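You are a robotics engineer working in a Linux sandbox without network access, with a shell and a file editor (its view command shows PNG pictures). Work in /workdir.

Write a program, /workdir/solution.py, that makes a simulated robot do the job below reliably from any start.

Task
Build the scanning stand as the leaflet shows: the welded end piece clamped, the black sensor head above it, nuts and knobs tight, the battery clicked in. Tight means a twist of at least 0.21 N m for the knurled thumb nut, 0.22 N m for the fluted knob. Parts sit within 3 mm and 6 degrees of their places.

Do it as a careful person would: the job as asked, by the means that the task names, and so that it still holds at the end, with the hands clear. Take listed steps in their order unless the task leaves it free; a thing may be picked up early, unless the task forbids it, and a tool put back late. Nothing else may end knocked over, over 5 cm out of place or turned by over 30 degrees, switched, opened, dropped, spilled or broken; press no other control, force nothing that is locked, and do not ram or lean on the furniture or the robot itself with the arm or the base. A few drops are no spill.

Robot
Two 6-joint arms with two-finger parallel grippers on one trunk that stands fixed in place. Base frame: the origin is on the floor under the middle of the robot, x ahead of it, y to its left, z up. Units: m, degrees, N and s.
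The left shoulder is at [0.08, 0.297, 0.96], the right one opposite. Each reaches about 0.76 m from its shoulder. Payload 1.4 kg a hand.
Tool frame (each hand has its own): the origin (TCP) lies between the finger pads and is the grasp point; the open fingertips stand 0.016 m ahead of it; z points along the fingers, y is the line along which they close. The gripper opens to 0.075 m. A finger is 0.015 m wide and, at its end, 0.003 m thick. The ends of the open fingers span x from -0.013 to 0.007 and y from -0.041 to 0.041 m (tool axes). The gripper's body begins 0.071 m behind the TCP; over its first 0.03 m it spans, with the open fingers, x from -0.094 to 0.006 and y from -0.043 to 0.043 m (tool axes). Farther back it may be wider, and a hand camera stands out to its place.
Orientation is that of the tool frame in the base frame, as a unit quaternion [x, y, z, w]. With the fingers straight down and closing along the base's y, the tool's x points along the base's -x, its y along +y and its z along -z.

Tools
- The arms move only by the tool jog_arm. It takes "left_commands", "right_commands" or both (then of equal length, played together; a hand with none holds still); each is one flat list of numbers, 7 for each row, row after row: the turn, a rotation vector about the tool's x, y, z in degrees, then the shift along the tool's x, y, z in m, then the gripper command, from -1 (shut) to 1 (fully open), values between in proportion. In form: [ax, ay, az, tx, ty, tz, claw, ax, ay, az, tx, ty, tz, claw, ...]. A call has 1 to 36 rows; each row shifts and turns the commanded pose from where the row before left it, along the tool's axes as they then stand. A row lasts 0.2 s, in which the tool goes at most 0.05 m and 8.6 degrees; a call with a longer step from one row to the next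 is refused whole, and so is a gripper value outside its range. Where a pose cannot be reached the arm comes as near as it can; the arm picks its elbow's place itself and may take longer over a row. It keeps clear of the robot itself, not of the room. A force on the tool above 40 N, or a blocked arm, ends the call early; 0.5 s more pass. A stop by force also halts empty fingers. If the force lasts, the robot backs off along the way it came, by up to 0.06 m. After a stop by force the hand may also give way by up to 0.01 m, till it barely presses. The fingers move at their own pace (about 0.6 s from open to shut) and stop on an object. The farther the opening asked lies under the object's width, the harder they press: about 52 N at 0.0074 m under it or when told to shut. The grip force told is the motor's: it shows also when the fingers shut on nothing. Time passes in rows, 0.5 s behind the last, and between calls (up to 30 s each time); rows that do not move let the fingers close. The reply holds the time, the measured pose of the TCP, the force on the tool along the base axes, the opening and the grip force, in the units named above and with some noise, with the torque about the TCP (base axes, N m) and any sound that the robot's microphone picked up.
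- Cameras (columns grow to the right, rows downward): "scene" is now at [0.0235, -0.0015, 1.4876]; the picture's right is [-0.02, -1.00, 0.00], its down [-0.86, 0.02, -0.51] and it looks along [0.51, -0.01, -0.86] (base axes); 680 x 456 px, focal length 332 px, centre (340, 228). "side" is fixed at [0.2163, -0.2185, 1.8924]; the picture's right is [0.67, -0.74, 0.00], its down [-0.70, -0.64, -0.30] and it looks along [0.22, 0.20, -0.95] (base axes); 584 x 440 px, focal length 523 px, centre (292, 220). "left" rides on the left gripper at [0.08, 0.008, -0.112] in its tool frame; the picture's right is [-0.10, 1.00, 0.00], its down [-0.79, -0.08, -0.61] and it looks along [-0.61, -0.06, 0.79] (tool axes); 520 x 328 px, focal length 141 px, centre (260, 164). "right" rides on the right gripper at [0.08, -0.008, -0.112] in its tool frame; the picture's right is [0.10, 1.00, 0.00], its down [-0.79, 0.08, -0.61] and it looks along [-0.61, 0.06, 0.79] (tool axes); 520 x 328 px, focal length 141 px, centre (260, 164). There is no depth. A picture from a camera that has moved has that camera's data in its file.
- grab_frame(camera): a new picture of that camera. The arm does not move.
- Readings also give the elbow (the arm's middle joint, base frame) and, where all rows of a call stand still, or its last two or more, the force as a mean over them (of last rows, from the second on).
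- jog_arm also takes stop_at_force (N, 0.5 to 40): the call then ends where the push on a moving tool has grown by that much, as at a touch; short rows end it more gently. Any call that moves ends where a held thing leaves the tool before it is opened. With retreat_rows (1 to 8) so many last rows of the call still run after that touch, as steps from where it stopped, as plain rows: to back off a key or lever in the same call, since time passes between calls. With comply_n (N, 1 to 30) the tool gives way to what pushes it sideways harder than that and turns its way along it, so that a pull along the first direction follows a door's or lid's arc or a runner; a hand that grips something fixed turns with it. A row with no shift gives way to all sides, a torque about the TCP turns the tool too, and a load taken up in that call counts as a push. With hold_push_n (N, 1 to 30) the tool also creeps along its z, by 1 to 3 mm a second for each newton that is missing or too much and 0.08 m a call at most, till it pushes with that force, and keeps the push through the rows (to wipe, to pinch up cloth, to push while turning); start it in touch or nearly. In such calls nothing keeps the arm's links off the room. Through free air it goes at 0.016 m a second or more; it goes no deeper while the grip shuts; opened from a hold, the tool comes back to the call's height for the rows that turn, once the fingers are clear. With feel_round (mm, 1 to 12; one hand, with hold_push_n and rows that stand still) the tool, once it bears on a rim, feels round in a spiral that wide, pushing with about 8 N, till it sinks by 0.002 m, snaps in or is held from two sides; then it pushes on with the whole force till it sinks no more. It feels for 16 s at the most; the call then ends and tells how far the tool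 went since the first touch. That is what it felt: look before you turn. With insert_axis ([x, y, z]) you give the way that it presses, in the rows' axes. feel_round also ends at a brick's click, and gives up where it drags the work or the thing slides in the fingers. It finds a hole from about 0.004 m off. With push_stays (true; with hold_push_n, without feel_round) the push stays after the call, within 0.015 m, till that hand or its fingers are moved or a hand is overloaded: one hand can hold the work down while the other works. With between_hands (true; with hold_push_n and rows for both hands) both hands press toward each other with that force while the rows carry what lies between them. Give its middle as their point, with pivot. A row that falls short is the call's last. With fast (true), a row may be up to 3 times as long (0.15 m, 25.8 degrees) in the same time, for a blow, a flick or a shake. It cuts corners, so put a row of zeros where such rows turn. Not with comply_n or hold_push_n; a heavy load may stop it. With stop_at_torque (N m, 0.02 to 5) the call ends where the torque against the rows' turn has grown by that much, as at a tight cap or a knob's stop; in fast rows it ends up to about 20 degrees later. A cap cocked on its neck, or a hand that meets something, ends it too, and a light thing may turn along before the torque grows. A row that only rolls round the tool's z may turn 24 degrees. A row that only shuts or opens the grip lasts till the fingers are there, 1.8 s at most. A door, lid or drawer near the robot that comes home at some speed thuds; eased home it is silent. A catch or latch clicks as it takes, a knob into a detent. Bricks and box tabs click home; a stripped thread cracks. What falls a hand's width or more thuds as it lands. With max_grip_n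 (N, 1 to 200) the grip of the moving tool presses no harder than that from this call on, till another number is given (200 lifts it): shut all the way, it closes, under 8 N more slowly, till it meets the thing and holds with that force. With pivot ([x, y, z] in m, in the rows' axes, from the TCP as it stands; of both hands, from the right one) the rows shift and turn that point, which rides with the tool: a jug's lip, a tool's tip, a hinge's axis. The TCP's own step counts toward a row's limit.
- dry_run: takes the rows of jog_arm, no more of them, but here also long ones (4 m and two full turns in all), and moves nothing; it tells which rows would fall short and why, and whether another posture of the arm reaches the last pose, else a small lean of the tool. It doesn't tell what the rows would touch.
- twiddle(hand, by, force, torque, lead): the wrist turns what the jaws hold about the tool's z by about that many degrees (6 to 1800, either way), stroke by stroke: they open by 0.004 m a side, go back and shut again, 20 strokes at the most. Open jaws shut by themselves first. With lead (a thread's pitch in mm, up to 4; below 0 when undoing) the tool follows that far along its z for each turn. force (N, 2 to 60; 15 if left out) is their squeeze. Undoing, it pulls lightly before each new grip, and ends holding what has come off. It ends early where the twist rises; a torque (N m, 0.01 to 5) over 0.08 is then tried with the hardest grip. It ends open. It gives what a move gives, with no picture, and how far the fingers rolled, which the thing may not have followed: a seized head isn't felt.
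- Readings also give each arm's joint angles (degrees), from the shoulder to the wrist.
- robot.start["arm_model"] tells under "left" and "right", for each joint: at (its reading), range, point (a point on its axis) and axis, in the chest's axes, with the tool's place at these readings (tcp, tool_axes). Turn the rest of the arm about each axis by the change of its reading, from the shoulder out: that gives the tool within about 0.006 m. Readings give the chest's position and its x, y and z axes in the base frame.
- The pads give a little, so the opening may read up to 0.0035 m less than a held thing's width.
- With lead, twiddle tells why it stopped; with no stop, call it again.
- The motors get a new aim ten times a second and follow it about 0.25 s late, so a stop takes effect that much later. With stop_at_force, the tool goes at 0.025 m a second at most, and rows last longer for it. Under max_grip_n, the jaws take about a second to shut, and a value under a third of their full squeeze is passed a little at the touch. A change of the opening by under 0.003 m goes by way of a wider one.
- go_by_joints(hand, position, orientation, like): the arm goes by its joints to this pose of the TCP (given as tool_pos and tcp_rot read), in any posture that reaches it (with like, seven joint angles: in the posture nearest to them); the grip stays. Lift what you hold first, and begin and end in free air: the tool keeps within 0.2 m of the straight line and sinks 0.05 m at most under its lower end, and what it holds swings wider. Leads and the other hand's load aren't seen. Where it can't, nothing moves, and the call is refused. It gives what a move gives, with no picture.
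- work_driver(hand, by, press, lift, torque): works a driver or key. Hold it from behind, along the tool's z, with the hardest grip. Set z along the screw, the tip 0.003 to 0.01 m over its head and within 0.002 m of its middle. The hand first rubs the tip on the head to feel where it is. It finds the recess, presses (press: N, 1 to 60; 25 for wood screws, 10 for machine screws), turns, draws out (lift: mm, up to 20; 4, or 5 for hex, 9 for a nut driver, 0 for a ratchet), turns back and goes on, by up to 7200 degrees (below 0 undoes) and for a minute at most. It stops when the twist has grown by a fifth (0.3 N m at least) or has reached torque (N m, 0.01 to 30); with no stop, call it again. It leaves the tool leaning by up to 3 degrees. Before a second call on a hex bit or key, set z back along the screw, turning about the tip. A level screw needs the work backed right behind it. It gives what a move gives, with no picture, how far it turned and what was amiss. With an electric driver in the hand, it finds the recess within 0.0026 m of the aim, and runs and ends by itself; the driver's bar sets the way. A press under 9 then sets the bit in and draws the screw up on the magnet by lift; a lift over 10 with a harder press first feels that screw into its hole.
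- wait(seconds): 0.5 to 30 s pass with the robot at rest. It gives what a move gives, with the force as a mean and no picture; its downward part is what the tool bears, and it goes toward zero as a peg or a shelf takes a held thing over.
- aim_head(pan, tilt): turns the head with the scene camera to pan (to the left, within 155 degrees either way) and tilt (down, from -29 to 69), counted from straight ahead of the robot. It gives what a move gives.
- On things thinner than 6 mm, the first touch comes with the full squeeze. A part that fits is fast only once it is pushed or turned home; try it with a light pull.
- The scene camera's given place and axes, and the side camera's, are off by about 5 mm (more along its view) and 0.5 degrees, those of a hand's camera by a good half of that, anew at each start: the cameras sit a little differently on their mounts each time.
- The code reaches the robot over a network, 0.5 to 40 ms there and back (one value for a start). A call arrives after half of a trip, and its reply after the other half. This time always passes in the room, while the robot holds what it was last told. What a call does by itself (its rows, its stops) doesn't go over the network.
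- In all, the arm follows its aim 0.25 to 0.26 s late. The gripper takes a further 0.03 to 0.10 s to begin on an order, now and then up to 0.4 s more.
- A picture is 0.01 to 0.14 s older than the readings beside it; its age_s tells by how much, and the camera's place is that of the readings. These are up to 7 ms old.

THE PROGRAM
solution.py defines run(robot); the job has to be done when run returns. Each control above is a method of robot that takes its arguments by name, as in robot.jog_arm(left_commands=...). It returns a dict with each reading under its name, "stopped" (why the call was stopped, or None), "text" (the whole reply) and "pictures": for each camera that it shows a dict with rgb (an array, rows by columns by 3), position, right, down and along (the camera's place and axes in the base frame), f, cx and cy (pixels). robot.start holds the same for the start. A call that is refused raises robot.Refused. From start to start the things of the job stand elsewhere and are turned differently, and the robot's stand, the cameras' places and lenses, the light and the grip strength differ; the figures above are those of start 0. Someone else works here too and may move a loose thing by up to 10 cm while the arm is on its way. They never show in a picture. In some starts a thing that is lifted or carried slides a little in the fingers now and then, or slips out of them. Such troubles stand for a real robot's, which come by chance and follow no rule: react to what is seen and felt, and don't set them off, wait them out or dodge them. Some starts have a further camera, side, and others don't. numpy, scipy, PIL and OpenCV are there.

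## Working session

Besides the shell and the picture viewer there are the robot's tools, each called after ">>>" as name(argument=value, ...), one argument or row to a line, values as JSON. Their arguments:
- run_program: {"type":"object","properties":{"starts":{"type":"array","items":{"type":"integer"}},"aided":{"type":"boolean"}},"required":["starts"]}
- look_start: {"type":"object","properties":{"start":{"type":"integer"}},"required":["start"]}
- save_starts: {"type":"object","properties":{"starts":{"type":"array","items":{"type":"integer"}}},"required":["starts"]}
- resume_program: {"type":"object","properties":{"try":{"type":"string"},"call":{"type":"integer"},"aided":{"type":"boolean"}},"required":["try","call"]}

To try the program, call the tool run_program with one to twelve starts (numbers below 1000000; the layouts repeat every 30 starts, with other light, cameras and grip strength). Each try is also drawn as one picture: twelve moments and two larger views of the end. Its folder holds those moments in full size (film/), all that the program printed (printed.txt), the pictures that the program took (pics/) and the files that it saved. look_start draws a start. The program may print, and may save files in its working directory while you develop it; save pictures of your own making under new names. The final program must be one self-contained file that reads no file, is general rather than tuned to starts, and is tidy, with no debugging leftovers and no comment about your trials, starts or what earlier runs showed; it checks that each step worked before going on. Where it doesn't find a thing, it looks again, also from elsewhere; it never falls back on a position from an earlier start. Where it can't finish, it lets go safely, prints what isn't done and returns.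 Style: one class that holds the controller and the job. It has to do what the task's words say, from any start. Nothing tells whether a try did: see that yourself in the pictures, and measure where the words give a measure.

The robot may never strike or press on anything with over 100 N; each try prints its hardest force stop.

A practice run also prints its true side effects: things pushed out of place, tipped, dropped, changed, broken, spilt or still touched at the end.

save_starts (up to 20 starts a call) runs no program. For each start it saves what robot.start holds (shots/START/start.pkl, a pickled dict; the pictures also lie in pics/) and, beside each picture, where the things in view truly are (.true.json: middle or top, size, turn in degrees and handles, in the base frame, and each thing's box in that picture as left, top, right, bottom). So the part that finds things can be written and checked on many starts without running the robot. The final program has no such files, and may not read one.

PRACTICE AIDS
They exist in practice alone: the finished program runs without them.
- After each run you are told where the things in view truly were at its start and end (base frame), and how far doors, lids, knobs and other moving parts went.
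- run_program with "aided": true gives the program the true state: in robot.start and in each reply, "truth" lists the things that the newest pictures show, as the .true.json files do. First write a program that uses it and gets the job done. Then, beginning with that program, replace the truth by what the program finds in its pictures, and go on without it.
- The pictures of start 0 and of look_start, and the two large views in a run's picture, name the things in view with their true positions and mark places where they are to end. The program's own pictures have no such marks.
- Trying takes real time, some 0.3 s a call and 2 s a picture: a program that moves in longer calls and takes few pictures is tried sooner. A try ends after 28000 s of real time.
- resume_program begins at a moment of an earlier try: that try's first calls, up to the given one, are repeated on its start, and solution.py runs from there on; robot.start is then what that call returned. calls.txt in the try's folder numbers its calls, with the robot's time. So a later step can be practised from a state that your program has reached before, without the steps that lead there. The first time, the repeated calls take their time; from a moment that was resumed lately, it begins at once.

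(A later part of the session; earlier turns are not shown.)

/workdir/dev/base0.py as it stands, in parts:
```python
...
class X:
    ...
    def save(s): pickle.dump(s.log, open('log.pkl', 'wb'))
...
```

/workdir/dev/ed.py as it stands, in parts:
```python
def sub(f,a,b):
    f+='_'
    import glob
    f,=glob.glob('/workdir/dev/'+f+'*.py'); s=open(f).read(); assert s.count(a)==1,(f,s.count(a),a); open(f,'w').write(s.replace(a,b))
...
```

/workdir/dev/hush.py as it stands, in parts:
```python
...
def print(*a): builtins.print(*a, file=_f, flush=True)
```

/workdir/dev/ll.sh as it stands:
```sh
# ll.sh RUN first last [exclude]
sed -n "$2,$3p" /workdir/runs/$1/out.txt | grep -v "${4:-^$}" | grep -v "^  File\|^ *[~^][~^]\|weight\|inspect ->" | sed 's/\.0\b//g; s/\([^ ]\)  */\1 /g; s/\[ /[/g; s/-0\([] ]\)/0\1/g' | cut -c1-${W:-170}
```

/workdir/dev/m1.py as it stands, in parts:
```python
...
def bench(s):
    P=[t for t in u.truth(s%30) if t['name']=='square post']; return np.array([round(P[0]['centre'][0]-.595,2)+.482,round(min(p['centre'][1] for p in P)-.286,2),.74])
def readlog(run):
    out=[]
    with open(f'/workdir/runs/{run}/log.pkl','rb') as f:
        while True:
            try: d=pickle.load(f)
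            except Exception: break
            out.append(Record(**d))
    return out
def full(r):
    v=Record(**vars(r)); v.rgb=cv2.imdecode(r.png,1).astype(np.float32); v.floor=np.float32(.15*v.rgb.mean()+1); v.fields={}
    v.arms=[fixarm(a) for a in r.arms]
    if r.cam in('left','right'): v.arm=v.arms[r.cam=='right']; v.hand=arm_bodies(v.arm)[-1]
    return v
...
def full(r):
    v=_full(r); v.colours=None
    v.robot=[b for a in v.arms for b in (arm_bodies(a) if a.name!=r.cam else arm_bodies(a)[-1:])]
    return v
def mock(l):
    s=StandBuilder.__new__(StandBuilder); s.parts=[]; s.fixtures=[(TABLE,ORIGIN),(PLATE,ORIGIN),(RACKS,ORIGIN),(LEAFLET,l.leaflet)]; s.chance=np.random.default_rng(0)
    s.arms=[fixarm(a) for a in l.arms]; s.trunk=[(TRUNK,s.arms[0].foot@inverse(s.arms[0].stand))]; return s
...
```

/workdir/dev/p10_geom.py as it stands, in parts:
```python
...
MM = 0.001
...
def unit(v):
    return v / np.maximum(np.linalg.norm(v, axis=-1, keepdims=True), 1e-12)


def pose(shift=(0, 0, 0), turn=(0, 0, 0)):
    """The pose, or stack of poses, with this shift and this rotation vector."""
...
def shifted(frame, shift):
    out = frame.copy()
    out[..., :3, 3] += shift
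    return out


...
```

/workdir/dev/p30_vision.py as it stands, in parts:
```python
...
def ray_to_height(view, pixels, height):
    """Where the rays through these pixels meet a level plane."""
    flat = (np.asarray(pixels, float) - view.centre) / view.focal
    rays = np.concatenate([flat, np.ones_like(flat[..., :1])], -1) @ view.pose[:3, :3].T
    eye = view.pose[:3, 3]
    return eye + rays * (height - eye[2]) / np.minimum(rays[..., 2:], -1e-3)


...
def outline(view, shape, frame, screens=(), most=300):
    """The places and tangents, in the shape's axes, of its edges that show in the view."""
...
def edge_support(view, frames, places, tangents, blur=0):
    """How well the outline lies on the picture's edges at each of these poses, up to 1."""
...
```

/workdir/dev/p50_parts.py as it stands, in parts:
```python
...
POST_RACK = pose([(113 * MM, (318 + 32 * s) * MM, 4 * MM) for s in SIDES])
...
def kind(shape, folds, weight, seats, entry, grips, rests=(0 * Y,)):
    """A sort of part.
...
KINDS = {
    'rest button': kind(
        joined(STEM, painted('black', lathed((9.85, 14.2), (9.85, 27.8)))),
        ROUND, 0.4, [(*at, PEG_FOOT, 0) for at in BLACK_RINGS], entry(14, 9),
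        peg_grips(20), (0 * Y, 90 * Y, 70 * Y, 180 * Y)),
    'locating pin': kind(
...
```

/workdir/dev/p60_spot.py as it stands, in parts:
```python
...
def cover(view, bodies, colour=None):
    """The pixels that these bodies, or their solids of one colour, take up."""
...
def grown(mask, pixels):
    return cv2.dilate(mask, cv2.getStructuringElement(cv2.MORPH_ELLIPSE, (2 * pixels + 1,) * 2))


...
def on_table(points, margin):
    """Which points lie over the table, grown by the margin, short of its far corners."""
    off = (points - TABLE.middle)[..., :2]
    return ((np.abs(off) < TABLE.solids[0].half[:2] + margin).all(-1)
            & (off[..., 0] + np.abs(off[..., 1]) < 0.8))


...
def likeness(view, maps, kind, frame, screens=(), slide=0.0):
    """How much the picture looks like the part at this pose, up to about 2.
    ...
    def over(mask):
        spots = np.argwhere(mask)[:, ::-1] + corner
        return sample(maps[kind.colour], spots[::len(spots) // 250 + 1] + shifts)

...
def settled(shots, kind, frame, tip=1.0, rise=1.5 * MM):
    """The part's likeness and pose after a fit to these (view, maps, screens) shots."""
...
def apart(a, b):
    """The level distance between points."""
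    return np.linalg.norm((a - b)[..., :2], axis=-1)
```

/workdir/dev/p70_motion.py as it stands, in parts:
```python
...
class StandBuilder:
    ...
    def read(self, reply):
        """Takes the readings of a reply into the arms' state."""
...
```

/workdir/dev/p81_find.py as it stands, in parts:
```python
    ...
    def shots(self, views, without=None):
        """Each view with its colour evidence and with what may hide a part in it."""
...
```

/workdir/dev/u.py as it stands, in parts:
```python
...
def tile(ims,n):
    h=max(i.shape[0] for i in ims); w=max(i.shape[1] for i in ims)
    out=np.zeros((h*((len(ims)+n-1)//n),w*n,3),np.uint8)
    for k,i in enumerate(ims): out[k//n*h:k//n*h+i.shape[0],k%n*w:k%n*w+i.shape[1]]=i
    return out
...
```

```bash
cd /workdir/dev; cat p60_spot.py; cat an50.py an51.py
```

```text
# --------------------------------------------------------- spotting parts

def ramp(values, none, full):
    return np.clip((values - none) / (full - none), 0, 1)


def cover(view, bodies, colour=None):
    """The pixels that these bodies, or their solids of one colour, take up."""
    mask = np.zeros(view.rgb.shape[:2], np.uint8)
    for shape, frame in bodies:
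        eye = apply(inverse(frame), view.pose[:3, 3])
        for one in sorted(shape.solids, key=lambda one: -np.linalg.norm(one.middle - eye)):
            pixels, depth = project(view, apply(frame, one.corners))
            if depth.max() > 0.01:
                corners = cv2.convexHull(np.int32(pixels.clip(-1e4, 1e4) * 16))
                cv2.fillConvexPoly(mask, corners, int(colour in (None, one.colour)), shift=4)
    return mask


def grown(mask, pixels):
    return cv2.dilate(mask, cv2.getStructuringElement(cv2.MORPH_ELLIPSE, (2 * pixels + 1,) * 2))


def colour_maps(view, screens):
    """For each colour of the kit, how much each pixel has it, judged against the table's wood."""
    spots = corners_of(np.arange(-0.21, 0.4, 0.02), np.arange(-0.57, 0.58, 0.02), (0.002,))
    pixels, depth = project(view, spots)
    bare = in_picture(view, pixels) & (depth > 0.03) & ~hidden(view.pose[:3, 3], spots, screens, 0)
    wood = sample(view.rgb, pixels[None, bare])[0] if bare.any() else view.rgb.reshape(-1, 3)
    red, green, blue = np.moveaxis(np.log(view.rgb / np.median(wood + 1, 0) + 0.04), 2, 0)
    blur = [cv2.GaussianBlur(one, (0, 0), 0.7) for one in (green - red, blue - green)]
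    light, (greener, bluer) = np.maximum(red, green - 0.15), blur
    black = (ramp(light - 0.5 * (bluer + greener).clip(0, 0.4), -0.55, -0.95)
             * ramp(greener, -0.4, -0.2) * ramp(greener, 0.6, 0.4) * ramp(bluer, -0.45, -0.2))
    gleam = -grown(-grown(black, 4), 4) * ramp(bluer + greener, 0.1, 0.25)
    brass = ramp(bluer, -0.22, -0.5) * ramp(greener, -0.48, -0.36) * ramp(greener, 0.12, 0.04)
    return {
        'black': np.maximum(black, gleam),
        'brass': np.maximum(brass, -grown(-grown(brass, 3), 3) * ramp(light, 0.1, 0.3)),
        'red': ramp(greener, -0.25, -0.5) * ramp(bluer, -0.45, -0.25),
        'orange': ramp(greener, -0.08, -0.2) * ramp(bluer, -0.04, -0.2),
        'steel': ramp(bluer + greener, 0.04, 0.14) * ramp(light, -1, -0.7),
        'white': ramp(np.maximum(bluer, bluer / 2 + 1.5 * greener), 0.06, 0.18)
        * ramp(light, -0.7, -0.3) * ramp(greener, 0.5, 0.35),
        'olive': np.maximum(ramp(greener - 0.55 * bluer, 0.05, 0.11) * ramp(greener, 0.02, 0.07),
                            ramp(light, -0.6, -1) * ramp(bluer, 0.15, 0))
        * ramp(greener, 0.45, 0.3) * ramp(greener, -0.25, -0.1),
        'blue': ramp(greener, 0.33, 0.55)}


def on_table(points, margin):
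    """Which points lie over the table, grown by the margin, short of its far corners."""
    off = (points - TABLE.middle)[..., :2]
    return ((np.abs(off) < TABLE.solids[0].half[:2] + margin).all(-1)
            & (off[..., 0] + np.abs(off[..., 1]) < 0.8))


def evidence(view, bodies):
    """For each colour: 1 where it shows unexplained, -1 where not, near 0 where things confuse."""
    fixed = [(PLATE, ORIGIN), (RACKS, ORIGIN)]
    rows, columns = np.indices(view.rgb.shape[:2])
    beyond = ~on_table(ray_to_height(view, np.dstack([columns, rows]), 0.015), 0.01)
    grey = grown(cover(view, fixed), 2) > 0
    taken = (grown(cover(view, bodies), 2) > 0) | beyond
    maps = {}
    for colour, share in view.colours.items():
        marks = [(shape, ORIGIN) for shape in MARKS.get(colour, ())]
        busy = taken | (grown(cover(view, marks), 2) > 0)
        confusing = busy | grey & (colour in ('white', 'steel', 'olive'))
        trust = np.where(share > 0.5, np.where(confusing, 0.1, 1), np.where(busy, 0.3, 1))
        maps[colour] = np.float32((2 * share - 1) * trust)
    return maps


def likeness(view, maps, kind, frame, screens=(), slide=0.0):
    """How much the picture looks like the part at this pose, up to about 2.

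    The part may slide level by this share of its size in the picture; its best pose comes second.
    """
    middle = apply(frame, kind.shape.middle)
    pixels, depth = project(view, apply(frame, kind.shape.points))
    places, tangents = outline(view, kind.shape, frame, screens, 100)
    if depth.min() < 0.02 or len(places) < 6:
        return 0.0, frame
    corner, size = np.floor(pixels.min(0)) - 5, np.int32(np.ptp(pixels, axis=0)) + 12
    crop = Record(pose=view.pose, focal=view.focal, centre=view.centre - corner,
                  rgb=np.empty((*size[::-1], 0)))
    inside = cover(crop, [(kind.shape, frame)], kind.colour)
    whole = grown(cover(crop, [(kind.shape, frame)]), 1)
    steps = np.linspace(-1, 1, 11) * slide * np.sqrt(whole.sum()) if slide else (0,)
    shifts = corners_of(steps, steps, (0,))[:, None, :2]

    def over(mask):
        spots = np.argwhere(mask)[:, ::-1] + corner
        return sample(maps[kind.colour], spots[::len(spots) // 250 + 1] + shifts)

    if not inside.any():
        return 0.0, frame
    frames = shifted(np.repeat(frame[None], len(shifts), 0), ray_to_height(
        view, project(view, middle)[0] + shifts[:, 0], middle[2]) - middle if slide else 0)
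    score = (over(inside).mean(1) - 1.5 * over(grown(whole, 2) - whole).clip(0, 1).mean(1)
             + 1.5 * edge_support(view, frames, places, tangents, 1 if slide else 0))
    return score.max(), frames[np.argmax(score)]


def ground_height(points):
    """The height of the table, the plate or the peg block under these points."""
    heights = np.zeros(points.shape[:-1])
    for one in (PLATE.solids[0], RACKS.solids[0]):
        heights[(np.abs(points - one.middle) < one.half)[..., :2].all(-1)] = one.corners[:, 2].max()
    return heights


def higher_than(level, bodies):
    """The bodies without those of their solids that end at this level or under it."""
    return [(Record(points=shape.points, solids=[
        one for one in shape.solids if apply(frame, one.corners)[:, 2].max() > level + MM]), frame)
        for shape, frame in bodies]


def blobs(view, maps, kind, centre, reach):
    """The pixels and ground levels, within reach of the centre, where the part's colour gathers."""
    steps, found = np.arange(-reach, reach, 3 * MM), []
    for level in (0, DECK * MM):
        grid = corners_of(centre[0] + steps, centre[1] + steps, (level,))
        grid = grid.reshape(len(steps), len(steps), 3)
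        pixels, depth = project(view, grid + min(kind.shape.middle[2], 0.035) * Z)
        share = sample(maps[kind.colour], pixels) * (in_picture(view, pixels) & (depth > 0.03))
        share = cv2.GaussianBlur(ramp(share, 0.12, 1), (0, 0), 0.45 * kind.shape.radius / (3 * MM),
                                 borderType=cv2.BORDER_CONSTANT)
        peaks = (share >= cv2.dilate(share, np.ones((5, 5)))) & (share > 0.08)
        if level:
            peaks &= ground_height(grid) > 0
        found += [(much, pixel, level) for much, pixel in zip(share[peaks], pixels[peaks])]
    return [one[1:] for one in sorted(found, key=lambda one: -one[0])]


def rest_poses(kind, rests, step):
    """Poses in which the part can lie with its middle over the origin, and how odd each is."""
    for rest in rests:
        folds = len(kind.twins) if abs(rest[2, 2]) > 0.99 else 1
        odd = 0.25 * (rest[2, 2] < 0.9)
        for yaw in np.arange(0, 360 / folds - 1, 30 if odd else step):
            frame = spin(Z, yaw) @ rest
            yield shifted(frame, -apply(frame, kind.shape.middle) * (1, 1, 0)), odd


def settled(shots, kind, frame, tip=1.0, rise=1.5 * MM):
    """The part's likeness and pose after a fit to these (view, maps, screens) shots."""
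    freedom = np.diag([6 * MM, 6 * MM, rise, tip, tip, 12])
    frame = fit([(view, screens) for view, _, screens in shots], kind.shape, frame, freedom,
                (4, 3, 2, 2) if len(shots) > 1 else (3, 2, 2, 2)).pose
    return np.mean([likeness(view, maps, kind, frame, screens)[0]
                    for view, maps, screens in shots]), frame


def best_pose(shots, kind, pixel, level):
    """The likeness and pose of a part that rests on this level, with its colour at this pixel."""
    view, maps, _ = shots[0]
    solids = [one for one in kind.shape.solids if one.colour]
    patch = np.average([one.middle for one in solids], 0, [one.half.prod() for one in solids])
    guesses = []
    for frame, odd in rest_poses(kind, kind.rests, 5 if kind.shape.radius > 0.1 else 15):
        at = apply(frame, patch)
        frame = shifted(frame, ray_to_height(view, pixel, at[2] + level) - at)
        endwise = abs(unit(view.pose[:3, 3] - frame[:3, 3]) @ frame[:3, 2])
        doubt = odd * (2 / len(shots) + 2 * ramp(endwise, 0.7, 0.9) / len(shots) ** 2)
        guesses.append((*likeness(view, maps, kind, frame, slide=0.35), doubt))
    guesses.sort(key=lambda one: one[2] - one[0])
    rise, fits = 10 * MM if kind.shape.radius > 0.1 else 1.5 * MM, []
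    for score, frame, doubt in guesses[:4 * len(shots)]:
        if score >= guesses[0][0] - 0.5:
            frame = likeness(view, maps, kind, frame, slide=0.15)[1]
            score, frame = settled(shots, kind, frame, rise=rise)
            sunk = room(apply(frame, kind.shape.marks), 0, [(PLATE, ORIGIN)]) < -0.004
            fits.append((score - 0.15 * (level > 0) - 0.5 * sunk, frame, doubt))
    return (max(score - 0.2 * (doubt > 0) for score, _, doubt in fits),
            max(fits, key=lambda one: one[0] - one[2])[1])


LIKELY = 0.7

# Large parts are looked for first, so that their patches are not taken for small ones.
SEARCH_ORDER = [('sensor bridge', 'welded end piece', 'battery'),
                ('black sensor head', 'strap clamp'),
                ('fluted knob', 'rest button', 'knurled thumb nut', 'locating pin',
                 'reference target'),
                ('square post',)]


def middle_of(part):
    return apply(part.pose, part.kind.shape.middle)


def top_of(part):
    return apply(part.pose, part.kind.shape.points)[:, 2].max()


def way_out(part, grip):
    """The way by which the open fingers leave a part: upward, but backward from a skewed grip."""
    return Z if grip.firm else unit((part.pose @ grip.tool)[:3, 2] * (-1, -1, 0))


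def offset(part, frame):
    """How far the part's tip is from where it would be at this pose."""
    return apply(part.pose, part.kind.tip) - apply(frame, part.kind.tip)


def apart(a, b):
    """The level distance between points."""
    return np.linalg.norm((a - b)[..., :2], axis=-1)


exec(open('m1.py').read())
run=sys.argv[1]; P=np.array(eval(sys.argv[2]))*MM; z=int(sys.argv[3])
L=readlog(run); ims=[]
for k in map(int,sys.argv[4:]):
    l=L[k]; v=full(l); im=overlay(v,[(KINDS[p[0]].shape,p[1],[]) for p in l.parts],z*2 if l.cam=='scene' else z,(P,150)); cv2.putText(im,str(k),(5,20),0,.7,(255,0,255),2); ims.append(im)
u.save('a',u.tile(ims,4))
exec(open('m1.py').read())
run=sys.argv[1]; name=[n for n in KINDS if sys.argv[2] in n][0]; K=KINDS[name]; P=np.array(eval(sys.argv[3]))*MM; ks=list(map(int,sys.argv[4:]))
L=readlog(run); s=mock(L[ks[-1]]); s.parts=[Record(name=n,kind=KINDS[n],pose=F,seat=st,score=1) for n,F,st in L[ks[-1]].parts]
s.parts=[p for p in s.parts if apart(mid(p),P)>.03 or p.seat is not None]
V=[full(L[k]) for k in ks]; S=s.shots(V); ims=[]
for sh in [S]+[[x] for x in S]:
    print('shots',len(sh))
    for b in blobs(*sh[0][:2],K,P,.06)[:3]:
        sc,F=best_pose(sh,K,*b); print('  blob',b,'score %.2f'%sc,six(F),apply(F,K.shape.middle)*1e3)
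        if len(sh)>1:
            for v in V: ims.append(overlay(v,[(K.shape,F,[])],4,(P,150)))
for v,m,_ in S:
    w=Record(**vars(v)); w.rgb=np.repeat(((m[K.colour]+1)*127)[...,None],3,2); ims.append(overlay(w,[],4,(P,150)))
u.save('a',u.tile(ims,4))
```

```bash
cd /workdir/dev; cat > an60.py <<'E'
# an60.py RUN:k,k ... colour : pictures beside colour maps
exec(open('m1.py').read())
ims=[]; col=sys.argv[1]
for a in sys.argv[2:]:
    run,ks=a.split(':'); L=readlog(run)
    for k in map(int,ks.split(',')):
        l=L[k]; v=full(l); s=mock(l); s.parts=[Record(name=n,kind=KINDS[n],pose=F,seat=st,score=1) for n,F,st in l.parts if KINDS[n].colour!=col or st is not None]
        m=s.shots([v])[0][1][col]
        ims+= [cv2.resize(v.rgb.astype(np.uint8),(520,328)), cv2.resize(np.repeat(((m+1)*127)[...,None],3,2).astype(np.uint8),(520,328))]
u.save('a',u.tile(ims,4))
E
rm -f /workdir/v/*; python3 an60.py steel 031_start37:219,220 031_start44:227,228 031_start56:180,181
```

```text
(no output)
```

View /workdir/v/a.png

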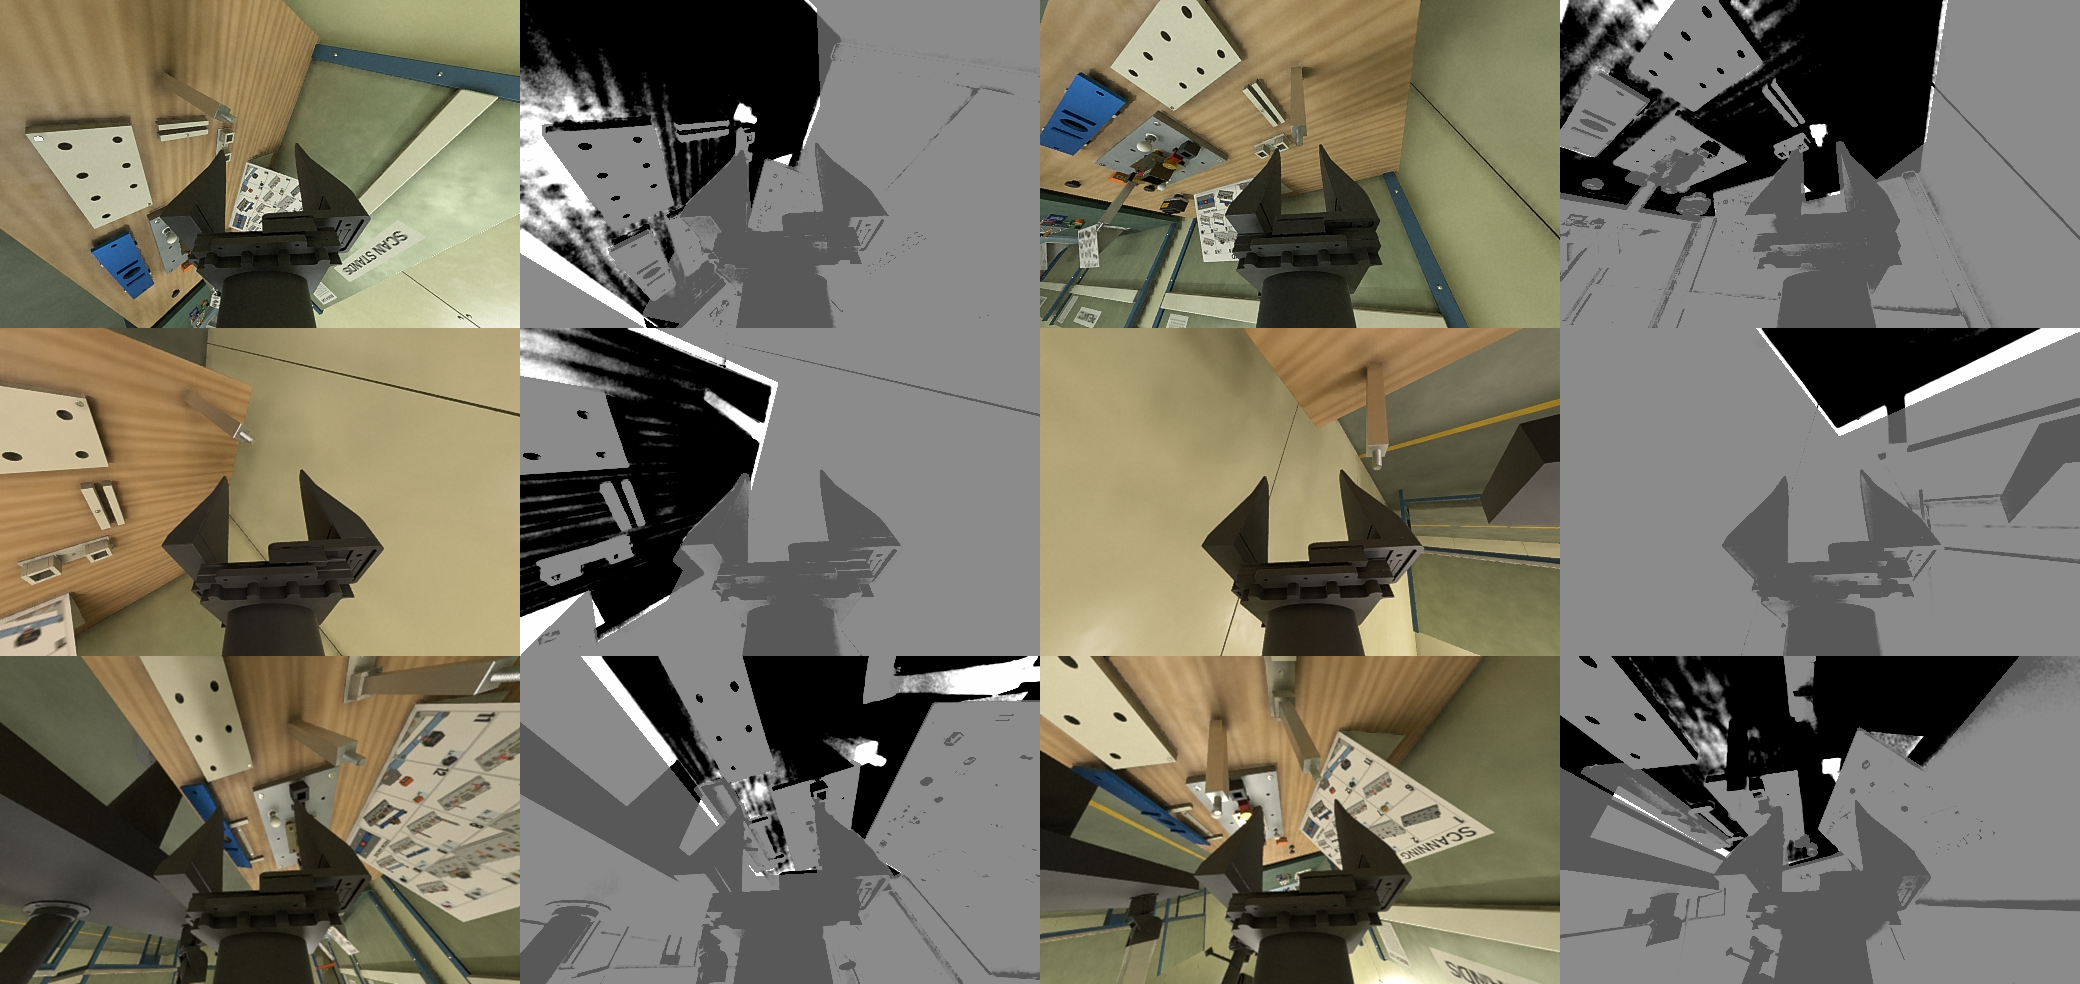

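```bash
cd /workdir/dev; cat p30_vision.py
```

```text
# ----------------------------------------------------------------- seeing
# A view is a picture with its camera's pose, focal length and centre.

def view_of(picture):
    axes = np.stack([picture['right'], picture['down'], picture['along']], 1)
    rgb = np.asarray(picture['rgb'], np.float32)
    return Record(pose=pose(picture['position'], turn_between(np.eye(3), axes)), rgb=rgb,
                  focal=picture['f'], centre=np.array([picture['cx'], picture['cy']]) - 0.5,
                  floor=np.float32(0.15 * rgb.mean() + 1), fields={}, colours=None)


def project(view, points):
    """Pixel places and depths of points."""
    local = apply(inverse(view.pose), points)
    depth = np.maximum(local[..., 2], 1e-3)
    return local[..., :2] / depth[..., None] * view.focal + view.centre, depth


def in_picture(view, pixels, border=3):
    size = np.array(view.rgb.shape[1::-1])
    return ((pixels > border) & (pixels < size - 1 - border)).all(-1)


def ray_to_height(view, pixels, height):
    """Where the rays through these pixels meet a level plane."""
    flat = (np.asarray(pixels, float) - view.centre) / view.focal
    rays = np.concatenate([flat, np.ones_like(flat[..., :1])], -1) @ view.pose[:3, :3].T
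    eye = view.pose[:3, 3]
    return eye + rays * (height - eye[2]) / np.minimum(rays[..., 2:], -1e-3)


def sample(image, pixels, smooth=cv2.INTER_LINEAR):
    grid = pixels.reshape(-1, pixels.shape[-2], 2).astype(np.float32)
    values = cv2.remap(image, grid, None, smooth, borderMode=cv2.BORDER_REPLICATE)
    return values.reshape(pixels.shape[:-1] + image.shape[2:])


def hidden(eye, points, bodies, margin):
    """Which points lie behind one of these (shape, pose) bodies, grown by the margin."""
    out = np.zeros(len(points), bool)
    for shape, frame in bodies:
        back = inverse(frame)
        starts, end = apply(back, points), apply(back, eye)
        rays = unit(end - starts)
        for one in shape.solids:
            middle, planes, reach = one.middle, one.planes, np.linalg.norm(one.half) + abs(margin)
            along = np.maximum(np.sum((middle - starts) * rays, 1), 0)
            miss = np.linalg.norm(starts + rays * along[:, None] - middle, axis=1)
            near = np.flatnonzero((miss < reach) & ~out)
            if len(near):
                first = starts[near] @ planes[:, :3].T + planes[:, 3] - margin
                fall = first - (planes[:, :3] @ end + planes[:, 3] - margin)
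                cut = first / np.where(fall == 0, 1e-12, fall)
                enter = np.where(fall >= 0, cut, 0).max(1).clip(0, None)
                leave = np.where(fall < 0, cut, 1).min(1).clip(None, 1)
                out[near] = enter < leave
    return out


def outline(view, shape, frame, screens=(), most=300):
    """The places and tangents, in the shape's axes, of its edges that show in the view."""
    edges, eye = shape.edges, view.pose[:3, 3]
    to_eye = unit(apply(inverse(frame), eye) - edges[:, :3])
    face_a, face_b = np.sum(to_eye * edges[:, 6:9], 1), np.sum(to_eye * edges[:, 9:12], 1)
    bend = np.sum(edges[:, 6:9] * edges[:, 9:12], 1)
    sharp = (bend < 0.75) | (bend > 0.99995)
    edges = edges[(face_a * face_b < 0) | sharp & (np.minimum(face_a, face_b) > 0.15)]
    points = apply(frame, edges[:, :3])
    pixels, depth = project(view, points)
    ahead = project(view, apply(frame, edges[:, :3] + edges[:, 3:6] * edges[:, 12:]))[0]
    length = np.linalg.norm(ahead - pixels, axis=1) * (in_picture(view, pixels) & (depth > 0.02))
    marks = np.floor(np.cumsum(length) / max(1.0, length.sum() / most))
    picked = np.flatnonzero(np.diff(marks, prepend=0))
    picked = picked[~hidden(eye, points[picked], [(shape, frame)], -0.1 * MM)]
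    picked = picked[~hidden(eye, points[picked], screens, 1.5 * MM)]
    return edges[picked, :3], edges[picked, 3:6]


def pixels_and_normals(view, frame, places, tangents):
    pixels = project(view, apply(frame, places))[0]
    along = unit(project(view, apply(frame, places + tangents * 0.1 * MM))[0] - pixels)
    return pixels, np.stack([-along[..., 1], along[..., 0]], -1)


def edge_field(view, blur):
    """Edge strength from 0 to 1, as a vector at twice the edge's angle, blurred."""
    if blur not in view.fields:
        smooth = np.log(cv2.GaussianBlur(view.rgb, (0, 0), 0.7) + view.floor)
        dx, dy = (cv2.Sobel(smooth, -1, *order, scale=1 / 8) for order in ((1, 0), (0, 1)))
        field = np.dstack([(dx * dx - dy * dy).sum(2), (2 * dx * dy).sum(2)])
        field /= np.linalg.norm(field, axis=2, keepdims=True) + 0.006
        view.fields[blur] = cv2.GaussianBlur(field, (0, 0), blur) if blur else field
    return view.fields[blur]


def edge_support(view, frames, places, tangents, blur=0):
    """How well the outline lies on the picture's edges at each of these poses, up to 1."""
    pixels, normals = pixels_and_normals(view, frames, places, tangents)
    doubled = np.stack([normals[..., 0] ** 2 - normals[..., 1] ** 2,
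                        2 * normals[..., 0] * normals[..., 1]], -1)
    agreement = np.sum(sample(edge_field(view, blur), pixels) * doubled, -1)
    return (agreement * in_picture(view, pixels)).mean(-1)


def nearest_edges(view, pixels, normals, reach):
    """For each pixel, the step along its normal to the likeliest edge and that edge's weight."""
    steps = np.arange(-reach - 1, reach + 1.01, 0.5)
    line = pixels[:, None] + steps[:, None] * normals[:, None]
    aside = normals[:, None, ::-1] * (0.6, -0.6)
    profile = sum(sample(view.rgb, line + k * aside, cv2.INTER_CUBIC) for k in (-1, 1)) / 2
    level = profile.mean(1, keepdims=True) + view.floor
    slope = np.linalg.norm((profile[:, 2:] - profile[:, :-2]) / level, axis=2)
    before, here, after = slope[:, :-2], slope[:, 1:-1], slope[:, 2:]
    steps = steps[2:-2]
    strength = np.where((here >= before) & (here > after), here ** 2 / (here ** 2 + 0.015), 0)
    best = np.argmax(strength * np.exp(-(steps / reach) ** 2), 1)
    at = np.arange(len(best)), best
    curve = np.maximum(2 * here[at] - before[at] - after[at], 1e-6)
    return steps[best] + np.clip(0.25 * (after[at] - before[at]) / curve, -0.5, 0.5), strength[at]


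def fit(views, shape, frame, freedom, reaches=(4, 3, 2, 2), start=None, most=300):
    """Moves a shape onto the edges in these (view, screens) pairs.

    The columns of freedom are the motions about the shape's middle, each a shift and a rotation
    vector, by which it may be off frame at one sigma. Returns the pose, the amounts of these
    motions, what the pictures tell about the amounts, and the share of edges that were found.
    """
    middle = apply(frame, shape.middle)
    amounts = np.zeros(freedom.shape[1]) if start is None else start.copy()
    identity = np.eye(len(amounts))
    told, found, count = 0 * identity, 0.0, 0

    def current():
        return about(middle, pose(*np.split(freedom @ amounts, 2))) @ frame

    for turn, reach in enumerate(reaches):
        now, rows = current(), []
        if turn % 2 == 0:
            outlines = [outline(view, shape, now, screens, most) for view, screens in views]
        for (view, _), (places, tangents) in zip(views, outlines):
            if len(places) < 4:
                continue
            pixels, normals = pixels_and_normals(view, now, places, tangents)
            points = apply(now, places)
            pull = np.stack([np.sum((project(view, points + 1e-5 * axis)[0] - pixels) * normals, 1)
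                             for axis in (X, Y, Z)], 1) / 1e-5
            lever = np.cross(points - apply(now, shape.middle), pull)
            rows.append(np.column_stack([*nearest_edges(view, pixels, normals, reach),
                                         np.c_[pull, np.radians(lever)] @ freedom]))
        if not rows:
            break
        rows = np.vstack(rows)
        gaps, strength, effect = rows[:, 0], rows[:, 1], rows[:, 2:]
        step = 0 * amounts
        for width in reach * np.array([0.6, 0.4, 0.25, 0.2]):
            left = gaps - effect @ step
            weight = strength / (1 + (left / width) ** 2) ** 2 / (0.3 * reach) ** 2
            told = effect.T @ (effect * weight[:, None])
            step = np.linalg.solve(told + identity, effect.T @ (weight * gaps) - amounts)
        amounts += step
        count = len(gaps)
        found = np.mean((np.abs(gaps - effect @ step) < 0.8) & (strength > 0.2))
    return Record(pose=current(), amounts=amounts, told=told, found=found, count=count)


def search(view, screens, shape, frame, freedom, tries=3000):
    """Like fit in one view, for a shape that may be many pixels off."""
    places, tangents = outline(view, shape, frame, screens, 200)
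    if len(places) < 20:
        return fit([(view, screens)], shape, frame, freedom)
    chance, middle = np.random.default_rng(0), apply(frame, shape.middle)
    basis = np.linalg.svd(freedom, full_matrices=False)[2]
    amounts = chance.normal(size=(tries, len(basis))) @ basis
    for blur, spread in ((5, 0.3), (3, 0.1), (2, 0.04), (1, 0)):
        frames = about(middle, small_motion(amounts @ freedom.T)) @ frame
        best = amounts[np.argsort(-edge_support(view, frames, places, tangents, blur))[:20]]
        nudges = chance.normal(0, spread, (1000, len(basis))) @ basis
        amounts = np.r_[best, np.repeat(best, 50, 0) + nudges]
    fits = [fit([(view, screens)], shape, frame, freedom, (6, 4, 3, 2, 2, 2), start, 500)
            for start in best[:3]]
    return max(fits, key=lambda one: one.found)


def sweep(view, shape, frame, spans):
    """The pose, within these spans in x, y and yaw of frame, at which a shape shows best."""
    spans = np.array(spans, float)
    for blur, steps in ((3, (0.01, 0.01, 3)), (1, (0.002, 0.002, 1))):
        places, tangents = outline(view, shape, frame, most=160)
        xs, ys, yaws = (np.arange(-span, span + 1e-6, step) for span, step in zip(spans, steps))
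        shifts, found = pose(corners_of(xs, ys, (0,))), []
        for yaw in yaws:
            frames = shifts @ about(frame[:3, 3], spin(Z, yaw)) @ frame
            support = edge_support(view, frames, places, tangents, blur)
            found.append((support.max(), frames[np.argmax(support)]))
        frame, spans = max(found, key=lambda one: one[0])[1], np.array(steps)
    return frame


def camera_freedom(view, point, shift=6 * MM, turn=0.5):
    """How a thing at this point seems to move when the camera is off its given pose."""
    freedom = np.diag([shift] * 3 + [turn] * 3)
    freedom[:3, 3:] = np.cross(np.radians(freedom[3:, 3:]), point - view.pose[:3, 3]).T
    return freedom


LEVEL, LEVEL_TURN = np.eye(6)[:, :2], np.eye(6)[:, 5:]
```

```bash
cd /workdir/dev; cat > an61.py <<'E'
exec(open('m1.py').read())
K=KINDS['square post']; rng=np.random.default_rng(0)
for run,F,ks in [('031_start37',pose(np.array([-14.7,465.5,0])*MM,-22*Z),[(218,219),(220,),(221,),(222,223)]),('031_start44',pose(np.array([-185,522,0])*MM,-22*Z),[(227,228),(227,),(228,)]),('031_start56',pose(np.array([8,258,0])*MM),[(180,181),(180,),(181,),(182,)])]:
    L=readlog(run)
    for k in ks:
        l=L[k[-1]]; s=mock(l); s.parts=[Record(name=n,kind=KINDS[n],pose=G,seat=st,score=1) for n,G,st in l.parts if apart(G[:3,3],F[:3,3])>.02]
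        S=s.shots([full(L[i]) for i in k])
        def ev(G):
            sc,G=settled(S,K,G); e=np.mean([edge_support(v,G,*outline(v,K.shape,G,x,100)) for v,_,x in S])
            S2=[(v,{'steel':np.maximum(m['steel'],0)},x) for v,m,x in S]
            return sc,e,np.mean([likeness(v,m,K,G,x)[0] for v,m,x in S2])
        print(run,k,'true',np.array(ev(F)),'false',np.array([ev(shifted(F,unit(rng.normal(size=3)*(1,1,0))*.04)) for _ in range(8)]).max(0))
E
python3 an61.py
```

```text
031_start37 (218, 219) true [ 0.74  0.44  1.18] false [-0.50  0.09  0.26]
031_start37 (220,) true [-0.04  0.46  0.82] false [-0.75  0.18  0.18]
031_start37 (221,) true [ 1.04  0.42  1.26] false [ 0.71  0.27  0.90]
031_start37 (222, 223) true [ 0.77  0.48  1.16] false [-0.12  0.09  0.39]
031_start44 (227, 228) true [ 0.52  0.43  0.84] false [-0.51  0.18  0.06]
031_start44 (227,) true [ 0.97  0.35  1.07] false [ 0.21  0.15  0.23]
031_start44 (228,) true [ 0.08  0.55  0.64] false [ 0.05  0.22  0.25]
031_start56 (180, 181) true [ 0.06  0.50  0.76] false [-0.43  0.13  0.12]
031_start56 (180,) true [ 0.35  0.50  0.93] false [-0.25  0.10  0.31]
031_start56 (181,) true [-0.15  0.55  0.69] false [-0.32  0.24  0.26]
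031_start56 (182,) true [ 0.56  0.25  0.70] false [-0.69  0.08 -0.07]
```

```bash
cd /workdir/dev; W=150 sh ll.sh 031_start37 856 940 "CHECK\|recover\|fit_part" | tail -48 | head -40; rm -f /workdir/v/*; python3 an60.py steel 031_start37:230,237,238,239,241,242
```

```text
    look#229 l
    look#230 l
    inspect n989 t1767 square post
      look#231 l
      look#232 l
      RAISED inspect LookupError('the square post is not where it was') 
  inspect n995 t1775 square post
    look#233 l
    look#234 l
    RAISED inspect LookupError('the square post is not where it was') 
  inspect n1005 t1787 square post
    look#235 l
    look#236 l [0.2 0.3 -0.2 -0.1 0 0.1]
    RAISED inspect LookupError('the square post is not where it was') 
  inspect n1015 t1803 square post
    look#237 l [-0.1 0.3 -0.3 -0.1 0 0.1]
    look#238 l
    RAISED inspect LookupError('the square post is not where it was') 
  survey n1025 t1820 square post
    scene#239
    inspect n1028 t1823 square post
      look#240 r
      look#241 r [0 0.2 0.2 0 -0.1 0]
      measured square post [487.5 -392.1 8 -69.9 68.8 69.9] 1.6 true-mine [-486.1 157.6 99.9] yaw -90
  inspect n1034 t1835 square post
    look#242 r
    look#243 r
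    RAISED inspect LookupError('the square post is not where it was') 
  inspect n1044 t1851 square post
    look#244 r
    look#245 r
    measured square post [481.9 -293.1 12 68.9 70 -68.9] 1.7 true-mine [-482.8 231.6 96.4] yaw -90
  plan n1050 t1860 square post target[0 148 22 0 0 0] seat 1
  fetch n1050 t1860 square post
    dragging -> R
    dragging -> R
    RAISED fetch RuntimeError('no hand can get at the square post') 
  inspect n1054 t1867 square post
    look#246 r
    look#247 r
```

View /workdir/v/a.png

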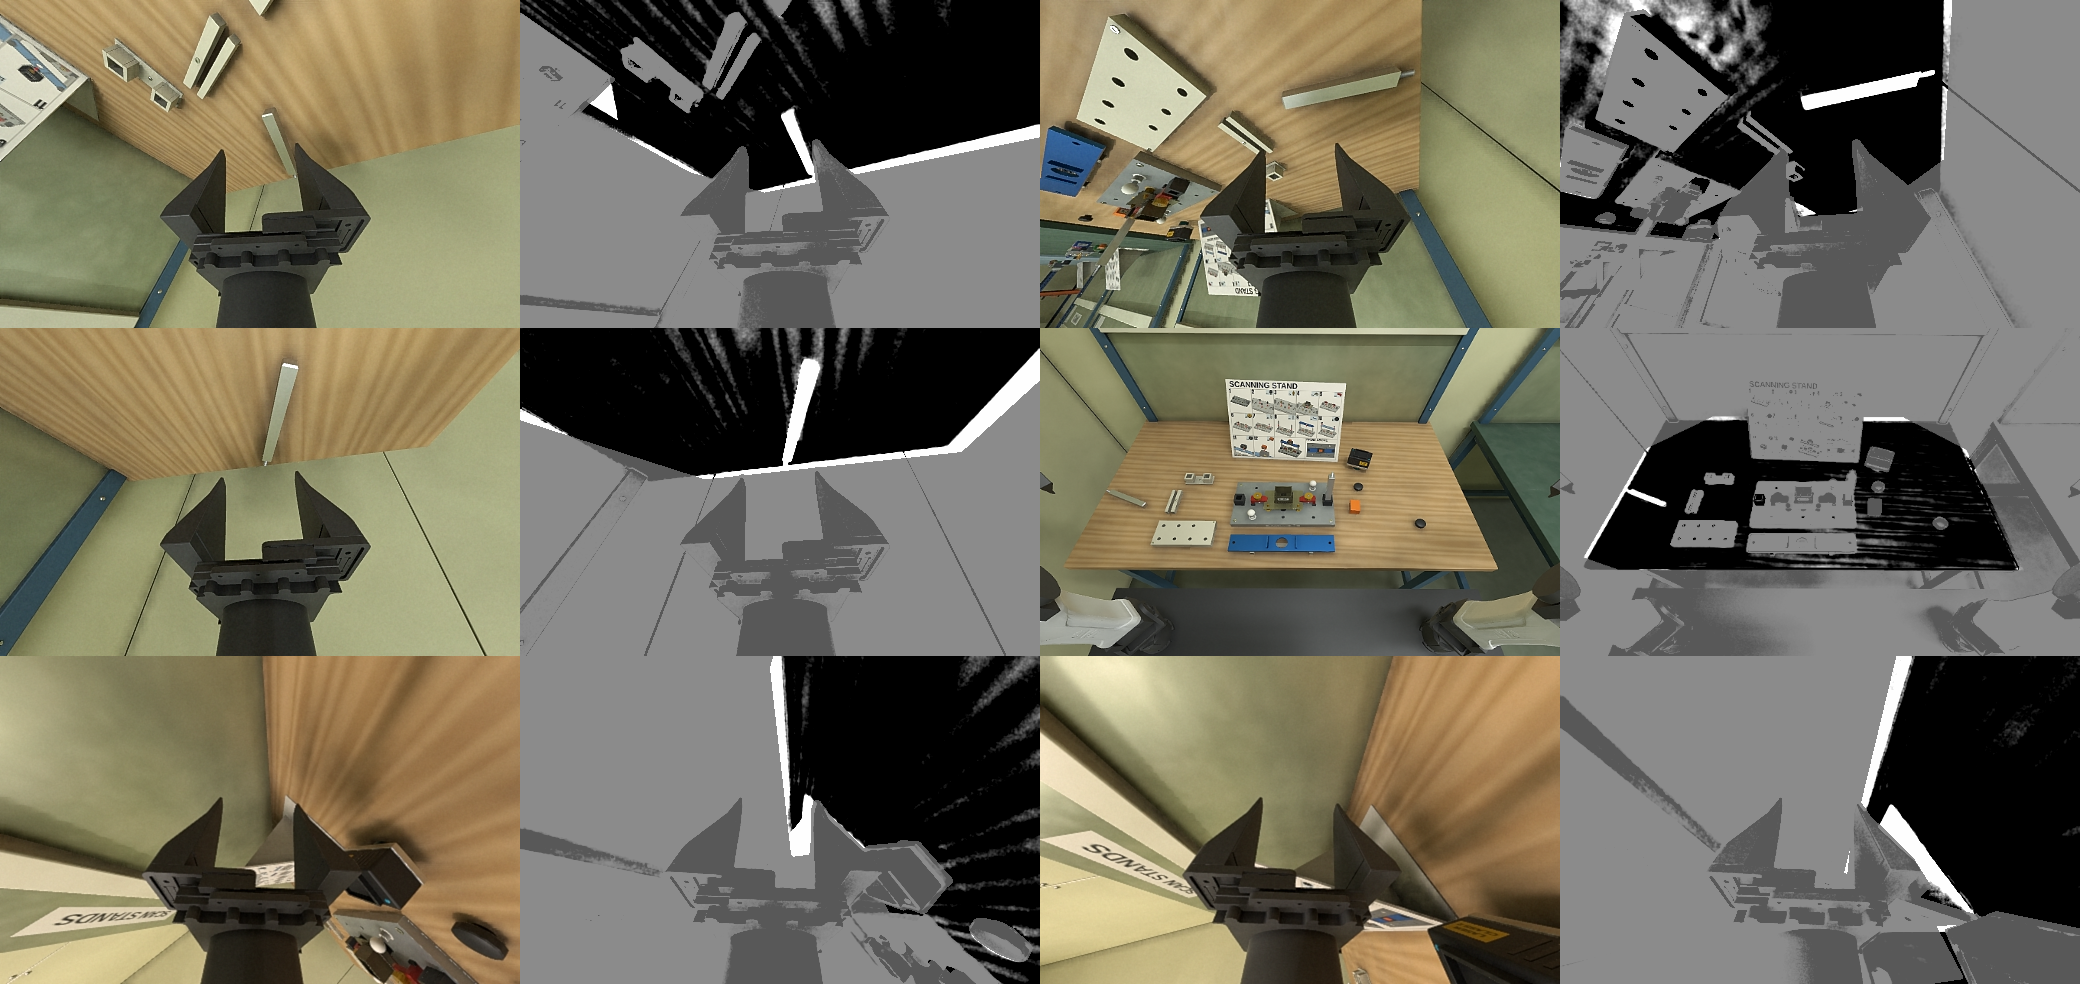

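```bash
cd /workdir/dev; rm -rf ../dev_bak8; cp -r ../dev ../dev_bak8; cat ed.py; cat > /tmp/e.py <<'E'
from ed import *
sub('p60','''    beyond = ~on_table(ray_to_height(view, np.dstack([columns, rows]), 0.015), 0.01)
    grey = grown(cover(view, fixed), 2) > 0
''','''    beyond, border = (~on_table(ray_to_height(view, np.dstack([columns, rows]), height), margin)
                      for height, margin in ((0.015, 0.01), (0, -0.015)))
    grey = (grown(cover(view, fixed), 2) > 0) | border
''')
sub('p60','''    score = (over(inside).mean(1) - 1.5 * over(grown(whole, 2) - whole).clip(0, 1).mean(1)
''','''    mirrors_table = kind.colour == 'steel' and frame[2, 2] > 0.7
    score = (over(inside).clip(-0.1 if mirrors_table else -1, 1).mean(1)
             - 1.5 * over(grown(whole, 2) - whole).clip(0, 1).mean(1)
''')
E
PYTHONPATH=. python3 /tmp/e.py; python3 an51.py 031_start37 post "[23,556,9]" 237 238; python3 an51.py 031_start37 post "[23,556,9]" 239 239; cat an48.py
```

```text
def sub(f,a,b):
    f+='_'
    import glob
    f,=glob.glob('/workdir/dev/'+f+'*.py'); s=open(f).read(); assert s.count(a)==1,(f,s.count(a),a); open(f,'w').write(s.replace(a,b))
def cut(f,a,z,b):
    f+='_'
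    import glob
    f,=glob.glob('/workdir/dev/'+f+'*.py'); s=open(f).read(); assert s.count(a)==1,(f,s.count(a),a); i=s.index(a); j=s.index(z,i+1) if z else len(s); open(f,'w').write(s[:i]+b+s[j:])
shots 2
  blob (array([ 299.85,   91.09]), 0) score 0.62 [ 59.33 613.13   8.54  88.80  53.59 -89.59] [  18.92  536.65    9.24]
shots 1
  blob (array([ 299.85,   91.09]), 0) score 0.51 [ 61.31 611.95   7.99  89.52  53.25 -89.68] [  20.14  535.87    8.22]
shots 1
  blob (array([ 273.12,  103.23]), 0) score 0.45 [ -1.35 483.17   1.84   0.93  -0.21  49.41] [ -1.06 481.81  88.33]
shots 2
  blob (array([ 109.79,  233.71]), 0) score 1.32 [ -9.20 478.48  10.33 -52.97  78.96  50.50] [  25.24  557.82    8.89]
shots 1
  blob (array([ 109.79,  233.71]), 0) score 0.39 [-30.89 482.15   0.03  -0.34  -0.11  45.22] [-31.24 482.54  86.53]
shots 1
  blob (array([ 109.79,  233.71]), 0) score 0.39 [-30.89 482.15   0.03  -0.34  -0.11  45.22] [-31.24 482.54  86.53]
exec(open('m1.py').read())
def one(run):
    s=int(run.split('t')[-1]); L=readlog(run); l=L[0]; b=mock(l); v=full(l); b.spot([v],.1*X,.64,KINDS)
    T=truths(L[:1],s); miss=[f"{t['name'].split()[-1]}{(t['c'][:2]*1e3).round().astype(int).tolist()}" for t in T if not any(p.name==t['name'] and apart(mid(p),t['c'])<.015 for p in b.parts)]
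    full_={n for n in KINDS if sum(t['name']==n for t in T)==len(KINDS[n].seats)}
    bad=[f"{p.name.split()[-1]}{(mid(p)[:2]*1e3).round().astype(int).tolist()}" for p in b.parts if p.name in full_ and not any(p.name==t['name'] and apart(mid(p),t['c'])<.015 for t in T)]
    return f"{run} lack {[n.split()[-1] for n in KINDS if b.lacking(n)]} miss {miss} false {bad}".replace("'",'')
from multiprocessing import Pool
for r in Pool(2).map(one,sys.argv[1:] or [f'027_start{k}' for k in (0,1,10,12,15,19,21,24,27,3,4,9)]+['010_start26','022_start8']):
    if '[] miss [] false []' not in r: print(r)
```

```bash
cd /workdir/dev; cat > /tmp/e.py <<'E'
from ed import *
sub('p60','30 if odd else step)','min(2 * step, 30) if odd else step)')
sub('p60','kind.rests, 5 if kind.shape.radius > 0.1 else 15)','kind.rests, 5 if kind.shape.radius > 0.085 else 15)')
E
PYTHONPATH=. python3 /tmp/e.py; python3 an51.py 031_start37 post "[23,556,9]" 237 238; python3 an51.py 031_start37 post "[23,556,9]" 239 239; cat > an62.py <<'E'
exec(open('m1.py').read())
K=KINDS['square post']
def one(run):
    L=readlog(run); out=[]
    sc=[l for l in L if l.cam=='scene']
    for l in sc[:1]+sc[-1:]:
        b=mock(l); v=full(l); B=bench(int(run.split('t')[-1]))
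        for F in POST_RACK:
            there=any(t['name']=='square post' and apart(np.array(t['centre'])-B,F[:3,3])<.01 for t in l.truth)
            out.append((there,settled(b.shots([v]),K,F)[0]))
    return out
from multiprocessing import Pool
R=sum(Pool(2).map(one,[r.split('/')[-1] for r in glob.glob('/workdir/runs/031_*')+glob.glob('/workdir/runs/027_*')]),[])
for t in (True,False): print(t,np.sort([s for a,s in R if a==t]))
E
python3 an62.py
```

```text
shots 2
  blob (array([ 299.85,   91.09]), 0) score 1.50 [ -9.88 476.26   9.30 -52.41  78.29  52.67] [  23.00  556.26    9.61]
shots 1
  blob (array([ 299.85,   91.09]), 0) score 1.24 [ -9.51 477.80   9.78 -52.73  79.33  51.68] [  24.18  557.45    8.39]
shots 1
  blob (array([ 273.12,  103.23]), 0) score 1.89 [-10.55 477.82   5.89 -49.98  79.26  54.92] [  22.72  557.65    7.47]
shots 2
  blob (array([ 109.79,  233.71]), 0) score 1.19 [ -5.22 486.23   9.42 -53.27  78.16  51.31] [  28.07  566.07    8.87]
shots 1
  blob (array([ 109.79,  233.71]), 0) score 1.14 [ -3.45 490.29   9.02 -52.85  77.97  51.91] [  29.64  570.21    9.18]
shots 1
  blob (array([ 109.79,  233.71]), 0) score 1.14 [ -3.45 490.29   9.02 -52.85  77.97  51.91] [  29.64  570.21    9.18]
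True [ 0.42  0.51  0.52  0.52  0.53  0.53  0.54  0.57  0.57  0.57  0.57  0.58  0.58  0.59  0.59  0.59  0.60  0.60  0.61  0.61  0.62  0.64  0.64  0.64  0.65  0.66  0.67  0.67  0.67  0.68  0.68  0.68  0.68
  0.68  0.69  0.69  0.70  0.72  0.74  0.76  0.77  0.77  0.78  0.79  0.79  0.79  0.79  0.80  0.81  0.81  0.81  0.81  0.81  0.82  0.82  0.83  0.83  0.84  0.84  0.84  0.84  0.85  0.85  0.85  0.88  0.92
  0.92  0.92  0.93  0.94  0.95  0.96  0.96  0.96  0.97  0.97  0.97  0.97  0.98  0.99  0.99  1.06  1.09  1.09  1.12]
False [-0.34 -0.30 -0.28 -0.27 -0.22 -0.22 -0.20 -0.20 -0.18  0.57  0.68]
```

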